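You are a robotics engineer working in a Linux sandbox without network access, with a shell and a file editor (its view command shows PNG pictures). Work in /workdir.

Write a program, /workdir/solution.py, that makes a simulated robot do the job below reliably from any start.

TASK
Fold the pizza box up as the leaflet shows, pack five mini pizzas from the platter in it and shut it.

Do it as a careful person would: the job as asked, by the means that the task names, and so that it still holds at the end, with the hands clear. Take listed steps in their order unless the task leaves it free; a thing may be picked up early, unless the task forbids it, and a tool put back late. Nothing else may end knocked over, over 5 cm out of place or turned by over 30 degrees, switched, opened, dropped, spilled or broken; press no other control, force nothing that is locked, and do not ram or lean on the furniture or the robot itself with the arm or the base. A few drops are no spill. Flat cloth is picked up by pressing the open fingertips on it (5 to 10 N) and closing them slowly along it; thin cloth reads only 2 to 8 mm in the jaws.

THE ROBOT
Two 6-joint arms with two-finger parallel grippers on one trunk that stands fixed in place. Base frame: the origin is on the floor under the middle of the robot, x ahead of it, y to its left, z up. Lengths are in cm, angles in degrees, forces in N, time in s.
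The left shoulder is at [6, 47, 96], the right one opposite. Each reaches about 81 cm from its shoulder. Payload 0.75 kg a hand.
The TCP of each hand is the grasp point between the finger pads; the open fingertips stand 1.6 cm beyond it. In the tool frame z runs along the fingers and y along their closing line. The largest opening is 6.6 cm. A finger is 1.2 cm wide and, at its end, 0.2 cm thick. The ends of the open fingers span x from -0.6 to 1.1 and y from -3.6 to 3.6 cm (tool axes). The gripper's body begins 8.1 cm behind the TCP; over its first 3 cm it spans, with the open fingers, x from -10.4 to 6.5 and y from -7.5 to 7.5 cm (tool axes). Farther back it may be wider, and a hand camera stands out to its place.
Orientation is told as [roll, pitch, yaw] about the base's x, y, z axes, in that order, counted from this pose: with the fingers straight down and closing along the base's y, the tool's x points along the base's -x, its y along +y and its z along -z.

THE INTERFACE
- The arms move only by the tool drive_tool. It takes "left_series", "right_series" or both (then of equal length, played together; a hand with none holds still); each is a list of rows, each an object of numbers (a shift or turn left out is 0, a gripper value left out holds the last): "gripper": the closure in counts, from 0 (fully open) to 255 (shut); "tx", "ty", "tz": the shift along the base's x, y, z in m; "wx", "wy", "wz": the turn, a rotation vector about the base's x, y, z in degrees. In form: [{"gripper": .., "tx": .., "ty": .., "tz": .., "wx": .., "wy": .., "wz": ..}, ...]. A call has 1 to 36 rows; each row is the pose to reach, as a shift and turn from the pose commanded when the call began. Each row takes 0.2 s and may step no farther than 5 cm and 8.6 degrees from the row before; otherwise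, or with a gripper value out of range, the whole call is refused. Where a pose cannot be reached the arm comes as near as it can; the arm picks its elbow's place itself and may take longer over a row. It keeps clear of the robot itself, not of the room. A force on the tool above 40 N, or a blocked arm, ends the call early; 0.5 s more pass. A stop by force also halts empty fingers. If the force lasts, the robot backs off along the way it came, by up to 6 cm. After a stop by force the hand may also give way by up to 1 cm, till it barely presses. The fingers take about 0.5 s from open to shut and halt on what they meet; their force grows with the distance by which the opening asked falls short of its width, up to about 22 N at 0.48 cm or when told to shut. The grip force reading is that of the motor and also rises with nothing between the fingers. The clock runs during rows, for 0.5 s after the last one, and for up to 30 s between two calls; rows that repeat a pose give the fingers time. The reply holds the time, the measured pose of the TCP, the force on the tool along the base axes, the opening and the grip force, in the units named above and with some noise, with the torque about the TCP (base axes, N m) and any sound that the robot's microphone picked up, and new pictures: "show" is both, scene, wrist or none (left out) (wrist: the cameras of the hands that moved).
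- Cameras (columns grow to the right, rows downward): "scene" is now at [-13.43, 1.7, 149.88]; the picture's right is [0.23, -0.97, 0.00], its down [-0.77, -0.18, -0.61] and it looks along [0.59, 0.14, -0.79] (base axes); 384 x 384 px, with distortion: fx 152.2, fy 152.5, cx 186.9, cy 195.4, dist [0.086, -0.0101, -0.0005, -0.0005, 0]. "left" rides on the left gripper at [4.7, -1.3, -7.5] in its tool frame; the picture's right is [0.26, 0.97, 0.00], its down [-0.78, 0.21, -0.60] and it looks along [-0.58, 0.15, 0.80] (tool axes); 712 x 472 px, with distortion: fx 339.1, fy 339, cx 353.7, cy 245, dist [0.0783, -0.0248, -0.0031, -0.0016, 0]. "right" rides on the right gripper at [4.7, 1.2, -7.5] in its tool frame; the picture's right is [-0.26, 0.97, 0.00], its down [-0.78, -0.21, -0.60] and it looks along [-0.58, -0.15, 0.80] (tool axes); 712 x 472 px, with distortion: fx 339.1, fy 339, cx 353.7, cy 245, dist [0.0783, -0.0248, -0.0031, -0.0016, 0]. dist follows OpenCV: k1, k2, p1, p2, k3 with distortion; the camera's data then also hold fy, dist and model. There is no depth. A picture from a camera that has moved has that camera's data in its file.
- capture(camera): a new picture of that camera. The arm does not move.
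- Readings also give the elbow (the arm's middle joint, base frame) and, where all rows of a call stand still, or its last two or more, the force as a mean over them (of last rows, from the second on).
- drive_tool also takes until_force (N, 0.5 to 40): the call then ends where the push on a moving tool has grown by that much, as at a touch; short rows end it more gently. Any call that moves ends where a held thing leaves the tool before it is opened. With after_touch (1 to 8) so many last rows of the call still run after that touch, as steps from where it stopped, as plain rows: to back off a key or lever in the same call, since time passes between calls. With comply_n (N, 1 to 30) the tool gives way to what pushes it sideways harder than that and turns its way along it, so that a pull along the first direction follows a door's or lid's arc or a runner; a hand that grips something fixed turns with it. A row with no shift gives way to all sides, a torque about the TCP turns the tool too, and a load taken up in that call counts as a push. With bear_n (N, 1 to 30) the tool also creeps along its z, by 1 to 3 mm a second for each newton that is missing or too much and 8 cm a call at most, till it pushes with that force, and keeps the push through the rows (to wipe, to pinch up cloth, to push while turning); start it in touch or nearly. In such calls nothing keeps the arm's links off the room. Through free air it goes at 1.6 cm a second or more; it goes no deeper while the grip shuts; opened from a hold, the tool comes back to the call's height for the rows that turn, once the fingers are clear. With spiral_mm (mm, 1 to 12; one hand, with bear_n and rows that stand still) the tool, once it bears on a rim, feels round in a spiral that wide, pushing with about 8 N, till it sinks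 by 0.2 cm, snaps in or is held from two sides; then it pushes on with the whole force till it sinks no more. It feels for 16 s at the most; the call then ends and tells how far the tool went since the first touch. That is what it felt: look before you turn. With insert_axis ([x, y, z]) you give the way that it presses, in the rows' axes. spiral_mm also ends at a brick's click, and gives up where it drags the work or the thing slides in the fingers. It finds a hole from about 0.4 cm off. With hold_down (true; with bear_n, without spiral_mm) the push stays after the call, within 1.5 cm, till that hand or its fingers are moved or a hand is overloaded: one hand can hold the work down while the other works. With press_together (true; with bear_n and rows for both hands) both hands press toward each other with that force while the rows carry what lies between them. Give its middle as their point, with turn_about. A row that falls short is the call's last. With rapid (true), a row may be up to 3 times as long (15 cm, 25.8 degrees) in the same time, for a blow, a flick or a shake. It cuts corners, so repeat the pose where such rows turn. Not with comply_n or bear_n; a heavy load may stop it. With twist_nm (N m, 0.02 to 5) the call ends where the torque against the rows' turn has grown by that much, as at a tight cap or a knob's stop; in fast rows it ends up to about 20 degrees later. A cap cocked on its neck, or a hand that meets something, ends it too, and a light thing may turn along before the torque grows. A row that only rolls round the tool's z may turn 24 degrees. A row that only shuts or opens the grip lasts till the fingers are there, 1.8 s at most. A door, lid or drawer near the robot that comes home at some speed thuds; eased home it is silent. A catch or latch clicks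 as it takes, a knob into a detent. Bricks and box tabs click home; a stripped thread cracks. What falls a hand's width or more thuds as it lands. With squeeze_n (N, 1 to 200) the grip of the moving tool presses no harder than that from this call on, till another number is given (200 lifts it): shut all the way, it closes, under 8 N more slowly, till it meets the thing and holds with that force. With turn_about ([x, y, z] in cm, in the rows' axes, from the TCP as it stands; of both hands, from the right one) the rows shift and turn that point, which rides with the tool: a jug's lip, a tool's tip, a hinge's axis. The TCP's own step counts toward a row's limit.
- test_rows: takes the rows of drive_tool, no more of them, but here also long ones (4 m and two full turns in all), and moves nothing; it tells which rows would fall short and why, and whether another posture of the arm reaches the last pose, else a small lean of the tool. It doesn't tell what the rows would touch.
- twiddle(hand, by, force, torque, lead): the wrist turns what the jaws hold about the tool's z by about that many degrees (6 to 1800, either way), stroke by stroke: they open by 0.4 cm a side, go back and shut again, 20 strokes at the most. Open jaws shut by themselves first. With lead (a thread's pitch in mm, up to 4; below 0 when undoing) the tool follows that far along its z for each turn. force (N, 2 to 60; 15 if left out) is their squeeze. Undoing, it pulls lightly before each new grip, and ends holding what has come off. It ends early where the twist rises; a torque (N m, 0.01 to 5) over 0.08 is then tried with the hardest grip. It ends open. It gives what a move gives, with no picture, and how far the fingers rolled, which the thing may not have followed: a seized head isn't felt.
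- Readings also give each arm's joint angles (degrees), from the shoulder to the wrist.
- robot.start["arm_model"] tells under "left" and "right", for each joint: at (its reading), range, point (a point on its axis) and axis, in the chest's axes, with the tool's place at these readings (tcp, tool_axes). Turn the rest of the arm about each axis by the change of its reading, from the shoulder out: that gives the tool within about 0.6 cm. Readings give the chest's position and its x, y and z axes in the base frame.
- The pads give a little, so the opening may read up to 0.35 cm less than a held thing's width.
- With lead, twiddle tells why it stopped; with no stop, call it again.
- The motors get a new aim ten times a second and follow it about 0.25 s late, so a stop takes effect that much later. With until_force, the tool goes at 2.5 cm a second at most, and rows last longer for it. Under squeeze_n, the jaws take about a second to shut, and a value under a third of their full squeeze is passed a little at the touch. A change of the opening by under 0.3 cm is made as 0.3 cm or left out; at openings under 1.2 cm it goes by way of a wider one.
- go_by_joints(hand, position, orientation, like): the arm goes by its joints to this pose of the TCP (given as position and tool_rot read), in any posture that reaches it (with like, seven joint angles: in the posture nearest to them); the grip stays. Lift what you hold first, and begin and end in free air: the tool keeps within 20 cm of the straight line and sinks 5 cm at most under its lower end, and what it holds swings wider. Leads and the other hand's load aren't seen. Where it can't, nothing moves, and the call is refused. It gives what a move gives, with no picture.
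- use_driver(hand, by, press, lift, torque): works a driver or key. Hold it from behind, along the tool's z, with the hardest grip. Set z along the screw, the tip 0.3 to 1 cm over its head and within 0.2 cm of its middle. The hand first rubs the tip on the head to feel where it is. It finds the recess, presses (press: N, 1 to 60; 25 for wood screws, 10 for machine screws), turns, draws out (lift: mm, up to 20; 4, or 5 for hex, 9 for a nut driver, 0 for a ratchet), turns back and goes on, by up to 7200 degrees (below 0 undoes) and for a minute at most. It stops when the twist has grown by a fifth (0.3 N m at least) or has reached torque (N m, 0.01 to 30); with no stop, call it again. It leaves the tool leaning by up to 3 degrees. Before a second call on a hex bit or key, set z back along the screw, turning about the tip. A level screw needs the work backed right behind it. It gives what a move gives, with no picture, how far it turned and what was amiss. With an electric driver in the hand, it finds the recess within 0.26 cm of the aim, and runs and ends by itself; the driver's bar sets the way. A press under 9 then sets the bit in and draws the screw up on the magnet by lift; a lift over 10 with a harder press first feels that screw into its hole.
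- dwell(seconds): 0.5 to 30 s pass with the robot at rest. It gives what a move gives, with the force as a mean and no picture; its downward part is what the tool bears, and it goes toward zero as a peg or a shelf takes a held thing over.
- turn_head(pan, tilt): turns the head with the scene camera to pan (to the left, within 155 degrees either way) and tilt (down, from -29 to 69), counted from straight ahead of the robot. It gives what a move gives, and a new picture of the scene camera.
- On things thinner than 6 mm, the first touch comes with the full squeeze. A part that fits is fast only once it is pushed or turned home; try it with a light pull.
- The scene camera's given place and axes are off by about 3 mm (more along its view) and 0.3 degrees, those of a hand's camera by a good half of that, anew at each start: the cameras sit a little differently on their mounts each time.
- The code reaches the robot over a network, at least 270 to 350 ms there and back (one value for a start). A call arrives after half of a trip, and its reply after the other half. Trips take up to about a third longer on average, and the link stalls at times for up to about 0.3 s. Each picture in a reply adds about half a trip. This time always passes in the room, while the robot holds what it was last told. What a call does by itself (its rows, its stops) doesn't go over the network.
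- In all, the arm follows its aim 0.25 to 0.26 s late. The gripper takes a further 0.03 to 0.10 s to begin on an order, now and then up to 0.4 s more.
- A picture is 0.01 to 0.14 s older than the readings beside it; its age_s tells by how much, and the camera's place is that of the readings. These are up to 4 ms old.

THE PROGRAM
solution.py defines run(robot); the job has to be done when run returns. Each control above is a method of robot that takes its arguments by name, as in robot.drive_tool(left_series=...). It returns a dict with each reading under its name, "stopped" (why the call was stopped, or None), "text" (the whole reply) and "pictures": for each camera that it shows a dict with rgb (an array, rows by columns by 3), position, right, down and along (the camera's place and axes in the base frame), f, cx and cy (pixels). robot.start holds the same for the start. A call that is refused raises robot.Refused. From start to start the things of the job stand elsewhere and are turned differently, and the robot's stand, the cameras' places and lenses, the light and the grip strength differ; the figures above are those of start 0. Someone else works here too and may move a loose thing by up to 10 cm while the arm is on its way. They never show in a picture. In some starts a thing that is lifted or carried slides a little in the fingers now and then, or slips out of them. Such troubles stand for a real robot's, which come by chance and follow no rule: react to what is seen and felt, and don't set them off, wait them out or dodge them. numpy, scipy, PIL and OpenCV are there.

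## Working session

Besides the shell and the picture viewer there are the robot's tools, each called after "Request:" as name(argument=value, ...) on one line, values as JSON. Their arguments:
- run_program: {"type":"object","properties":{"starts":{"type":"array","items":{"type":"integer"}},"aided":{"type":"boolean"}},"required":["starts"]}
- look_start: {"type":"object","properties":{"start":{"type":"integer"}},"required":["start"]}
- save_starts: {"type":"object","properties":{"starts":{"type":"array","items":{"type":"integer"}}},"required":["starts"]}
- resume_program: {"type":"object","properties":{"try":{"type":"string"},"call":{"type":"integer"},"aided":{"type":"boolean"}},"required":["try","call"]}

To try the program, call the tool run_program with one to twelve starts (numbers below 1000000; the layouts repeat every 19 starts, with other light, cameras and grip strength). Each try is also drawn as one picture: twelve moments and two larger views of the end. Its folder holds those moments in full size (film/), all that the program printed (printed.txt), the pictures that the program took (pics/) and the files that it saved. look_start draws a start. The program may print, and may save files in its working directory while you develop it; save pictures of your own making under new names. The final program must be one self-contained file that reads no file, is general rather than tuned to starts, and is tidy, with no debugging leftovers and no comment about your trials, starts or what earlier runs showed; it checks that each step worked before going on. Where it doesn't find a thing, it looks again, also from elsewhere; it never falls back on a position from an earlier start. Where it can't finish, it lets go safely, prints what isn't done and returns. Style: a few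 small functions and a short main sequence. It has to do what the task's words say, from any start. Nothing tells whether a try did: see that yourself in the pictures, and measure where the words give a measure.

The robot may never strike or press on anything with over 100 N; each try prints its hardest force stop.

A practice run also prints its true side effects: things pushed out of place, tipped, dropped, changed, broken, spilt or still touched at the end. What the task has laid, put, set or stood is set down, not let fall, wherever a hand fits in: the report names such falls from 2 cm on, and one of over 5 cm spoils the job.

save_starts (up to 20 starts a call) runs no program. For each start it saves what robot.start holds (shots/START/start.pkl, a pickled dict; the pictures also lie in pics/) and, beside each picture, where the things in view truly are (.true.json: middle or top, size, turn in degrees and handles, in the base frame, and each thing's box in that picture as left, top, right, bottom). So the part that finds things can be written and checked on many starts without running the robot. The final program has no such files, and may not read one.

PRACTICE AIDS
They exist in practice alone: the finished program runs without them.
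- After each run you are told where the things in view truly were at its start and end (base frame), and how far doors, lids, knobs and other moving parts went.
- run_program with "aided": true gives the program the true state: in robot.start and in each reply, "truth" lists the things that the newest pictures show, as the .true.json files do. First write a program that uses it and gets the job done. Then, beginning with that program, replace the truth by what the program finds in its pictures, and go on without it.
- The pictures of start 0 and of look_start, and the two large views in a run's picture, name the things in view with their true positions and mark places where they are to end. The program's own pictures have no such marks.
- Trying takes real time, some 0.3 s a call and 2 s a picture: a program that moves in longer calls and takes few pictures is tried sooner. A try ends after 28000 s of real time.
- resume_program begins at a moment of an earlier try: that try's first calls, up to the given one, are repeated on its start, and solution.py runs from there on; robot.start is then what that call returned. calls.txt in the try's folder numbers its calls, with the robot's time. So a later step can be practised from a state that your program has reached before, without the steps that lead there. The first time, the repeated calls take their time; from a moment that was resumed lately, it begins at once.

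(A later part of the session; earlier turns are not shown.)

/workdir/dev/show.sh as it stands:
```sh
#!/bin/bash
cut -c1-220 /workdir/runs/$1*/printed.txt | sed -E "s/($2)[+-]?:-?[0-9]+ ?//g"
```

```bash
cd /workdir; dev/show.sh 032 'fear|side|inner|top|front' | grep -E 'MARK|rest|raise|grip|lift|set|array|swing|hold'; ls runs/032*/pics | tail -12
```

```text
2 hold | r [-0.08 -4.17  0.51] e[-0.08 -0.17  0.21] F[-1 -3 21] w0.0/17| box [ 0.1 -0.5  0.1] -1 t0 bear+:74 bear-:84 
11 unhold | r [-0.08 -4.11  8.48] e[ 0.02 -0.    0.18] F[ 1  0 -4] w0.0/18| box [-0.  -0.5  0.2] -1 t0 bear-:87 wing-:32
   rest wing+ 40.9
MARK ears 17
   rest wing+ 71.5
   rest flap 83.0
   rest wing- 67.1
34 hold | r [-0.1  -4.08  0.5 ] e[-0.1  -0.08  0.2 ] F[-2 -2 18] w0.0/16| box [ 0.3 -0.6  0.1] -1 t0 bear-:87 flap:83 wing-:67
36 grip | l [-9.05 26.9   1.73] e[ 0.1  -0.1  -0.02] F[ 1 -1  4] w0.2/10| box [-0.1 -0.5  0.1] -2 t0 bear-:87 flap:83 wing-:88
37 raise 30 | l [-9.07 23.26  9.58] e[ 0.07  0.07 -0.26] F[ 1 -1 -7] w0.2/9| box [-0.1 -0.5  0.1] -2 t0 bear-:87 flap:83 lid:6 wing-:88
38 raise 60 | l [-9.07 16.57 14.89] e[ 0.08  0.19 -0.23] F[-4  6 -4] w0.2/10| box [-0.1 -0.5  0.1] -2 t0 bear-:88 flap:83 lid:6 wing-:89
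39 raise 85 | l [-9.07  9.47 16.18] e[ 0.08  0.2  -0.18] F[-6 11 -2] w0.2/9| box [-0.1 -0.5  0.1] -2 t0 back:80 flap:83 lid:6 wing-:90
42 unhold | r [-0.45 -3.74  8.49] e[-0.05  0.16  0.19] F[ 0  1 -4] w0.0/17| box [-0.1 -0.4  0.1] -1 t0 bear+:91 bear-:89 lid:-2 wing-:67
MARK raised 43
47 grip | r [ -8.27 -27.01   1.4 ] e[ 0.05 -0.08 -0.1 ] F[1 0 4] w4.8/4| box [-0.1 -0.5  0.1] -1 t0 flap:83 lid:-2 wing+:71 wing-:67
48 lift | r [ -8.27 -26.98  10.42] e[ 0.04 -0.05 -0.08] F[-1  1 -4] w4.6/3| box [-0.1 -0.5  0.1] -1 t0 flap:83 lid:-2 wing+:71 wing-:67
    r = self.rig.play({a: swing(a, self.must(a, p, R), g) for a, (p, R, g) in moves.items()}, **kw); self.rep(tag, ''.join(a.name[0] for a in moves)); return r
    if not inlim(q): raise Trouble('%s cannot reach %s' % (a.name, p))
220_right.json
220_right.png
220_scene.json
220_scene.png
254_left.json
254_left.png
254_right.json
254_right.png
254_scene.json
254_scene.png
255_scene.json
255_scene.png
```

```bash
cd /workdir; ls; ls dev runs; wc -l dev/*.py
```

```text
dev
pics
runs
shots
solution.py
start0
tmp
dev:
an1.py
an2.py
an3.py
an4.py
an5.py
an6.py
an7.py
arm.py
body.py
box.py
build.sh
cam.py
devlib.py
exp1.py
exp10.py
exp11.py
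exp12.py
exp13.py
exp14.py
exp15.py
exp16.py
exp17.py
exp18.py
exp19.py
exp2.py
exp20.py
exp21.py
exp22.py
exp3.py
exp4.py
exp5.py
exp6.py
exp7.py
exp8.py
exp9.py
geo0.py
kin.py
logrobot.py
mont.py
prim.py
rd.py
rect0.py
show.sh
track.py

runs:
002_start1
003_start12
004_start12
005_start12
005_start15
006_start15
007_start15
008_start15
009_start15
010_start12
011_start12
012_start12
013_start12
014_start12
015_start12
016_start12
017_start12
018_start12
019_start12
020_start12
021_start12
022_start12
023_start12
024_start12
025_start12
026_start12
027_start12
028_start12
029_start12
030_start12
031_start12
032_start12
   21 dev/an1.py
   19 dev/an2.py
   33 dev/an3.py
   32 dev/an4.py
   20 dev/an5.py
   18 dev/an6.py
   19 dev/an7.py
  148 dev/arm.py
   14 dev/body.py
   80 dev/box.py
   19 dev/cam.py
  161 dev/devlib.py
   36 dev/exp1.py
   14 dev/exp10.py
   14 dev/exp11.py
   18 dev/exp12.py
   14 dev/exp13.py
   13 dev/exp14.py
    6 dev/exp15.py
   14 dev/exp16.py
   13 dev/exp17.py
   10 dev/exp18.py
   16 dev/exp19.py
   16 dev/exp2.py
   13 dev/exp20.py
    8 dev/exp21.py
   15 dev/exp22.py
   18 dev/exp3.py
   18 dev/exp4.py
   52 dev/exp5.py
   45 dev/exp6.py
   27 dev/exp7.py
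   55 dev/exp8.py
   11 dev/exp9.py
   23 dev/geo0.py
   41 dev/kin.py
   25 dev/logrobot.py
   15 dev/mont.py
  213 dev/prim.py
   12 dev/rd.py
   36 dev/rect0.py
   85 dev/track.py
 1480 total
```

```bash
cd /workdir/dev; cat kin.py body.py box.py track.py
```

```text
import numpy as np
from scipy.spatial.transform import Rotation as Rot
SIGN = {'left': -1.0, 'right': 1.0}
R0 = np.diag([-1.0, 1.0, -1.0])
UPPER, BEND, FORE, HAND = 30.594, np.radians(11.31), 30.0, 19.97
LIM = np.radians([[-175, 175], [-104, 70], [2, 178], [-175, 175], [-105, 126], [-175, 175]])
def rz(a): c, s = np.cos(a), np.sin(a); return np.array([[c, -s, 0], [s, c, 0], [0, 0, 1.0]])
def ry(a): c, s = np.cos(a), np.sin(a); return np.array([[c, 0, s], [0, 1.0, 0], [-s, 0, c]])
def rx(a): c, s = np.cos(a), np.sin(a); return np.array([[1.0, 0, 0], [0, c, -s], [0, s, c]])
def rot_of(rpy): return Rot.from_euler('xyz', rpy, degrees=True).as_matrix() @ R0
def rpy_of(R): return Rot.from_matrix(R @ R0).as_euler('xyz', degrees=True)
def rotvec(R): return Rot.from_matrix(R).as_rotvec()
def expm(w): return Rot.from_rotvec(w).as_matrix()
def shoulder(h): return np.array([6.0, -47.0 * SIGN[h], 96.0])
def chain(h, q):
    s = SIGN[h]; S = shoulder(h)
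    A = rz(s * q[0]); E = S + A @ ry(q[1] + BEND)[:, 2] * UPPER
    B = A @ ry(q[1] + q[2]); W = E + B[:, 2] * FORE
    C = B @ rz(s * q[3]); R = C @ ry(q[4]) @ rz(s * q[5])
    axes = np.array([[0, 0, s], A[:, 1], A[:, 1], s * B[:, 2], C[:, 1], s * R[:, 2]])
    return W + R[:, 2] * HAND, R, axes, np.array([S, S, E, W, W, W])
def fk(h, q): return chain(h, q)[:2]
def jac(h, q):
    p, R, ax, pt = chain(h, q)
    return np.vstack([np.cross(ax, p - pt).T, ax.T])
def ik(h, p, R, near=None):
    s = SIGN[h]; w = p - R[:, 2] * HAND - shoulder(h)
    d = np.linalg.norm(w)
    if d > UPPER + FORE - 0.05: return None
    az = np.arctan2(w[1], w[0])
    el = np.arccos(np.clip((d * d - UPPER ** 2 - FORE ** 2) / (2 * UPPER * FORE), -1, 1))
    up = np.arctan2(np.hypot(w[0], w[1]), w[2]) - np.arctan2(FORE * np.sin(el), UPPER + FORE * np.cos(el))
    M = (rz(az) @ ry(up + el)).T @ R
    b = np.arccos(np.clip(M[2, 2], -1, 1)); a = np.arctan2(M[1, 2], M[0, 2]); c = np.arctan2(M[2, 1], -M[2, 0])
    wrap = lambda x: (x + np.pi) % (2 * np.pi) - np.pi
    sols = [np.array([s * az, up - BEND, el + BEND, s * wrap(a + k), b * sg, s * wrap(c + k)]) for k, sg in ((0, 1), (np.pi, -1))]
    if near is None: return sols[0]
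    return min(sols, key=lambda q: np.abs(q - near).sum())
def inlim(q, m=0.0): return q is not None and np.all(q > LIM[:, 0] + m) and np.all(q < LIM[:, 1] - m)
def joints(r, h): return np.radians(np.delete(r[h + '_joint angles'], 2))
def readpose(r, h): return np.array(r[h + '_position']), rot_of(r[h + '_tool_rot'])
from kin import *
def hand_balls(h, gap):
    """The hand as balls (x, y, z, radius) in its tool frame."""
    s = SIGN[h]
    B = [(0.3, k * (gap / 2 + y), z, r) for k in (-1, 1) for y, z, r in ((0.15, 1.1, 0.55), (0.4, 0, 0.8), (0.7, -1.6, 1.15), (0.9, -3.6, 1.7), (0.7, -6.0, 2.3))]
    B += [(0, y, -9.5, 2.4) for y in (-5.8, -3, 0, 3, 5.8)] + [(0, 0, z, 3.3) for z in (-12.5, -16, -20)]
    B += [(-8.0, 0, -11.3, 3.0), (-4.5, 0, -12.3, 1.6), (5.2, 1.2 * s, -8.3, 1.5), (3, 1.0 * s, -9.5, 1.3)]
    return np.array(B)
def arm_balls(h, q, gap):
    p, R, _, pt = chain(h, q); B = hand_balls(h, gap)
    fore = pt[3] + (pt[2] - pt[3]) * np.linspace(0.1, 1, 8)[:, None]
    return np.vstack([np.c_[p + B[:, :3] @ R.T, B[:, 3]], np.c_[fore, np.full(8, 3.0)]])
def apart(A, B):
    return (np.linalg.norm(A[:, None, :3] - B[None, :, :3], axis=2) - A[:, None, 3] - B[None, :, 3]).min()
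import numpy as np, cv2
from scipy.spatial.transform import Rotation as Rot
CARD = 0.3
def _both(pts): return [(u, v) for u, v in pts] + [(-u, v) for u, v in pts[::-1]]
PANELS = {
    'base': (None, (0, 0), (0, 0), _both([(9.65, -10.16), (9.65, 10.16)])),
    'front': ('base', (0, -10.16), (0, -1), _both([(9.75, -14.96), (9.75, -10.16)])),
    'top': ('front', (0, -14.96), (0, -1), _both([(9.3, -15.64), (9.3, -14.96)])),
    'inner': ('top', (0, -15.64), (0, -1), _both([(9.2, -20.2), (9.3, -15.64)])),
    'back': ('base', (0, 10.16), (0, 1), _both([(9.65, 10.16), (9.65, 14.96)])),
    'lid': ('back', (0, 14.96), (0, 1), _both([(9.2, 14.96), (9.2, 34.3)])),
    'flap': ('lid', (0, 34.3), (0, 1), _both([(8.75, 34.3), (7.6, 38.4)])),
}
for _s, _k in ((-1, '-'), (1, '+')):
    for _n, _p, _h, _e, _o in (
            ('side', 'base', (9.65, 0), (1, 0), [(9.65, -9.83), (14.45, -9.83), (14.45, 9.83), (9.65, 9.83)]),
            ('fear', 'side' + _k, (0, -9.83), (0, -1), [(9.95, -15.75), (13.1, -15.75), (14.3, -13.95), (14.3, -9.83), (9.95, -9.83)]),
            ('bear', 'side' + _k, (0, 9.83), (0, 1), [(9.95, 9.83), (14.3, 9.83), (14.3, 13.5), (13.2, 15.35), (9.95, 15.35)]),
            ('wing', 'lid', (9.2, 0), (1, 0), [(9.2, 15.5), (10.4, 15.85), (11.5, 16.8), (12.4, 18.2), (13.15, 20.1), (13.15, 32.3), (9.2, 33.7)])):
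        PANELS[_n + _k] = (_p, (_s * _h[0], _h[1]), (_s * _e[0], _e[1]), [(_s * u, v) for u, v in _o[::_s]])
NAMES = list(PANELS)
MARKS = [('base', (s * 3.6, -9.55), (s * 7.0, -9.55), 0.5) for s in (-1, 1)]

def frames(ang):
    out = {'base': (np.eye(3), np.array([0, 0, CARD / 2]))}
    for n, (par, h, e, _) in list(PANELS.items())[1:]:
        a = np.radians(ang.get(n, 0.0)); c, s = np.cos(a), np.sin(a)
        e = np.array([*e, 0.0]); z = np.array([0, 0, 1.0]); h = np.array([*h, 0.0])
        R = np.eye(3) + (c - 1) * (np.outer(e, e) + np.outer(z, z)) + s * (np.outer(z, e) - np.outer(e, z))
        Rp, tp = out[par]
        out[n] = (Rp @ R, tp + Rp @ (h - R @ h))
    return out

def _sides(n):
    o = np.array(PANELS[n][3], float); d = np.roll(o, -1, 0) - o
    return o, d, np.c_[d[:, 1], -d[:, 0]] / np.linalg.norm(d, axis=1, keepdims=True)
SIDES = {n: _sides(n) for n in NAMES}

def cast(F, eye, X):
    """Nearest panel on the rays from eye through X: (index or -1, share of the way to X)."""
    best, who = np.full(len(X), np.inf), np.full(len(X), -1)
    for i, n in enumerate(NAMES):
        R, t = F[n]; o, _, nor = SIDES[n]
        e = (eye - t) @ R; d = (X - eye) @ R
        s = -e[2] / np.where(np.abs(d[:, 2]) < 1e-9, 1e-9, d[:, 2])
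        P = e[:2] + s[:, None] * d[:, :2]
        hit = (s > 0) & (s < best) & ((P @ nor.T - (o * nor).sum(1)).max(1) < 0.17)
        best[hit], who[hit] = s[hit], i
    return who, best

def _samples(step=0.6):
    S = []
    for i, n in enumerate(NAMES):
        for j, (o, d, nor) in enumerate(zip(*SIDES[n])):
            k = max(1, int(round(np.linalg.norm(d) / step)))
            S += [(i, *(o + d * (m + 0.5) / k), *nor, j) for m in range(k)]
    for n, a, b, w in MARKS:
        S += [(NAMES.index(n), *(np.array(a) + (np.array(b) - a) * (m + 0.5) / 8), 0, 1, -1) for m in range(8)]
    return np.array(S)
SAMPLES = _samples()

def project(pic, R, t, X):
    c = (X - t) @ R; z = np.maximum(c[:, 2], 0.5)
    x, y = c[:, 0] / z, c[:, 1] / z; r2 = np.minimum(x * x + y * y, 3.0)
    k1, k2, p1, p2, k3 = pic['dist']; g = 1 + r2 * (k1 + r2 * (k2 + r2 * k3))
    return np.c_[pic['f'] * (x * g + 2 * p1 * x * y + p2 * (r2 + 2 * x * x)) + pic['cx'],
                 pic['fy'] * (y * g + 2 * p2 * x * y + p1 * (r2 + 2 * y * y)) + pic['cy']]

def place(F, idx, P):
    Rs = np.array([F[n][0] for n in NAMES])[idx]; ts = np.array([F[n][1] for n in NAMES])[idx]
    return np.einsum('nij,nj->ni', Rs, P) + ts

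def draw(pic, R, t, ang, scale=1.0):
    im = cv2.resize(pic['rgb'][:, :, ::-1], None, fx=scale, fy=scale, interpolation=cv2.INTER_CUBIC)
    F = frames(ang); S = SAMPLES; idx = S[:, 0].astype(int)
    X = place(F, idx, np.c_[S[:, 1:3], np.zeros(len(S))]); who, s = cast(F, t, X)
    ok = ((1 - s) * np.linalg.norm(X - t, axis=1) < 0.5) & (((X - t) @ R)[:, 2] > 1)
    for u, v in (project(pic, R, t, X[ok]) + 0.5) * scale - 0.5:
        if abs(u) < 5000 and abs(v) < 5000: cv2.circle(im, (int(u * 8), int(v * 8)), 8, (255, 0, 0), -1, cv2.LINE_AA, 3)
    return im
from box import *
def layers(pic):
    rgb = cv2.GaussianBlur(pic['rgb'].astype(np.float32), (0, 0), 0.8)
    tot = rgb.sum(2)
    tan = (rgb[..., 0] - rgb[..., 2]) / (tot + 25)
    return np.dstack([tan, np.log(tot + 25), tot / 3])

def edge_points(pic, R, t, ang):
    F = frames(ang); S = SAMPLES; idx = S[:, 0].astype(int); n = len(S)
    P = np.c_[S[:, 1:3], np.zeros(n)]; N = np.c_[S[:, 3:5], np.zeros(n)]
    X = place(F, idx, P); out = place(F, idx, P + N) - X; up = place(F, idx, P + [0, 0, 1]) - X
    view = X - t; dist = np.linalg.norm(view, axis=1); view /= dist[:, None]
    across = np.cross(np.cross(up, out), view); across /= np.linalg.norm(across, axis=1, keepdims=True) + 1e-9
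    across *= np.where((across * out).sum(1) < 0, -1, 1)[:, None]
    mark = S[:, 5] < 0
    P[:, 2] = CARD / 2 * np.where(mark, -np.sign((up * view).sum(1)), np.sign((across * up).sum(1)))
    X = place(F, idx, P)
    who, s = cast(F, t, X - across * 0.4)
    seen = (who == idx) & (np.abs((up * view).sum(1)) > 0.12)
    beyond, s2 = cast(F, t, X + across * 0.45)
    far, _ = cast(F, t, X + across * 0.9)
    kind = np.where(mark, 2, np.where((beyond < 0) & (far < 0), 0, 1))
    upb = np.array([F[m][0][:, 2] for m in NAMES])[beyond]
    flat = (beyond >= 0) & (np.abs(s2 - 1) * dist < 0.5) & ((upb * up).sum(1) > 0.94)
    kind[flat & ~mark] = 3
    seen &= (kind != 1) | ((beyond >= 0) & ((s2 - 1) * dist > -0.8))
    uv = project(pic, R, t, X); d = project(pic, R, t, X + across * 0.1) - uv
    tang = project(pic, R, t, X + np.cross(up, out) * 0.1) - uv
    nor = np.c_[tang[:, 1], -tang[:, 0]]; nor /= np.linalg.norm(nor, axis=1, keepdims=True) + 1e-9
    nor *= np.sign((nor * d).sum(1))[:, None]
    h, w = pic['rgb'].shape[:2]
    seen &= (((X - t) @ R)[:, 2] > 2) & (uv[:, 0] > 3) & (uv[:, 0] < w - 4) & (uv[:, 1] > 3) & (uv[:, 1] < h - 4)
    seen &= (((X - t) @ R)[:, 2] > 0.5 * dist)
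    return dict(idx=idx[seen], P=P[seen], uv=uv[seen], nor=nor[seen], kind=kind[seen], k=np.flatnonzero(seen),
                px=np.abs((d * nor).sum(1))[seen] * 10)

def match(L, E, reach, dark=45, kinds=(0, 2, 3)):
    off = np.arange(-reach - 8, reach + 9, dtype=np.float32)
    m = (E['uv'][:, None] + E['nor'][:, None] * off[None, :, None]).astype(np.float32)
    prof = cv2.remap(L, m[..., 0], m[..., 1], cv2.INTER_LINEAR, borderValue=(0, 0, 0))
    tan, lum, val = prof[..., 0], prof[..., 1], prof[..., 2]
    c = np.arange(8, len(off) - 8)
    mean = lambda a, lo, hi: sum(a[:, c + k] for k in range(lo, hi + 1)) / (hi - lo + 1)
    lit = np.minimum(mean(val, -7, -4), mean(val, 4, 7)) > dark
    step = (mean(tan, -3, -1) - mean(tan, 1, 3)) / 0.05
    step *= np.clip((mean(tan, -7, -4) - mean(tan, 4, 7)) / 0.07, 0, 1)
    ridge = (np.minimum(mean(lum, -8, -5), mean(lum, 5, 8)) - mean(lum, -2, 2)) / 0.03
    slot = (np.minimum(mean(tan, -8, -6), mean(tan, 6, 8)) - mean(tan, -3, 3)) / 0.02
    fold = np.abs(mean(lum, -2, -1) - mean(lum, 1, 2)) / 0.05
    kind = E['kind'][:, None]
    score = np.select([kind == 0, kind == 1, kind == 2], [step, fold, slot], ridge) * lit * np.isin(kind, kinds)
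    j = np.argmax(np.minimum(score, 4 + 0.2 * score) * (1 - 0.4 * (off[c] / (reach + 1)) ** 2), 1).clip(1, len(c) - 2)
    r = np.arange(len(j)); a, b, d = score[r, j - 1], score[r, j], score[r, j + 1]
    sub = np.clip(0.5 * (a - d) / np.minimum(a - 2 * b + d, -1e-6), -0.5, 0.5)
    return off[c][j] + sub, (b > 1) & (b >= a) & (b >= d), lit[:, len(c) // 2]

def fit(pic, R, t, ang, free=(), reaches=(50, 30, 16, 8, 5, 4), sig=(4.0, 1.5), siga=15.0, dark=45):
    """Camera pose (R, t) in the box frame and the free angles that lay the model on the picture."""
    L = layers(pic); R0_, t0, a0 = R, t, dict(ang); x = np.zeros(6 + len(free))
    prior = np.r_[[np.radians(sig[0])] * 3, [sig[1]] * 3, [siga] * len(free)]
    def state(x):
        return Rot.from_rotvec(x[:3]).as_matrix() @ R0_, t0 + x[3:6], {**a0, **{n: a0.get(n, 0) + x[6 + i] for i, n in enumerate(free)}}
    info = dict(n=0, good=0, rms=9, cov=np.diag(prior ** 2))
    for reach in reaches:
        E = edge_points(pic, *state(x))
        if len(E['uv']) < 10: break
        d, ok, lit = match(L, E, reach, dark, (0,) if reach > 16 else (0, 1, 2, 3) if reach < 9 else (0, 2))
        if ok.sum() < 10: break
        goal = (E['uv'] + E['nor'] * d[:, None])[ok]; idx, P, nor = E['idx'][ok], E['P'][ok], E['nor'][ok]
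        base = np.array([1, 0.6, 1, 0.5])[E['kind'][ok]]
        def res(x):
            R, t, a = state(x)
            return ((project(pic, R, t, place(frames(a), idx, P)) - goal) * nor).sum(1)
        r0, x0 = res(x), x.copy()
        J = np.array([(res(x + e * s * 1e-3) - r0) / (s * 1e-3) for e, s in zip(np.eye(len(x)), prior)]).T
        for sc in (reach, reach / 2, reach / 4, reach / 4, max(reach / 6, 1), max(reach / 6, 1)):
            r = r0 + J @ (x - x0); w = base / (1 + (r / sc) ** 2) ** 2 / (2.5 + reach / 5) ** 2
            H = J.T @ (J * w[:, None]) + np.diag(prior ** -2.0)
            x = x - np.linalg.solve(H, J.T @ (w * r) + x / prior ** 2)
        good = np.abs(r) < 2
        info = dict(n=int((lit & (E['kind'] == 0)).sum()), good=int((good & (E['kind'][ok] == 0)).sum()), rms=float(np.sqrt(np.mean(r[good] ** 2))) if good.any() else 9,
                    cov=np.linalg.inv(H), k=E['k'][ok], r=r / E['px'][ok], kind=E['kind'][ok], goal=goal)
    return (*state(x), info)
def campose(pic): return np.array([pic['right'], pic['down'], pic['along']]).T, np.array(pic['position'], float)
def ortho(R): U, _, V = np.linalg.svd(R); return U @ V
```

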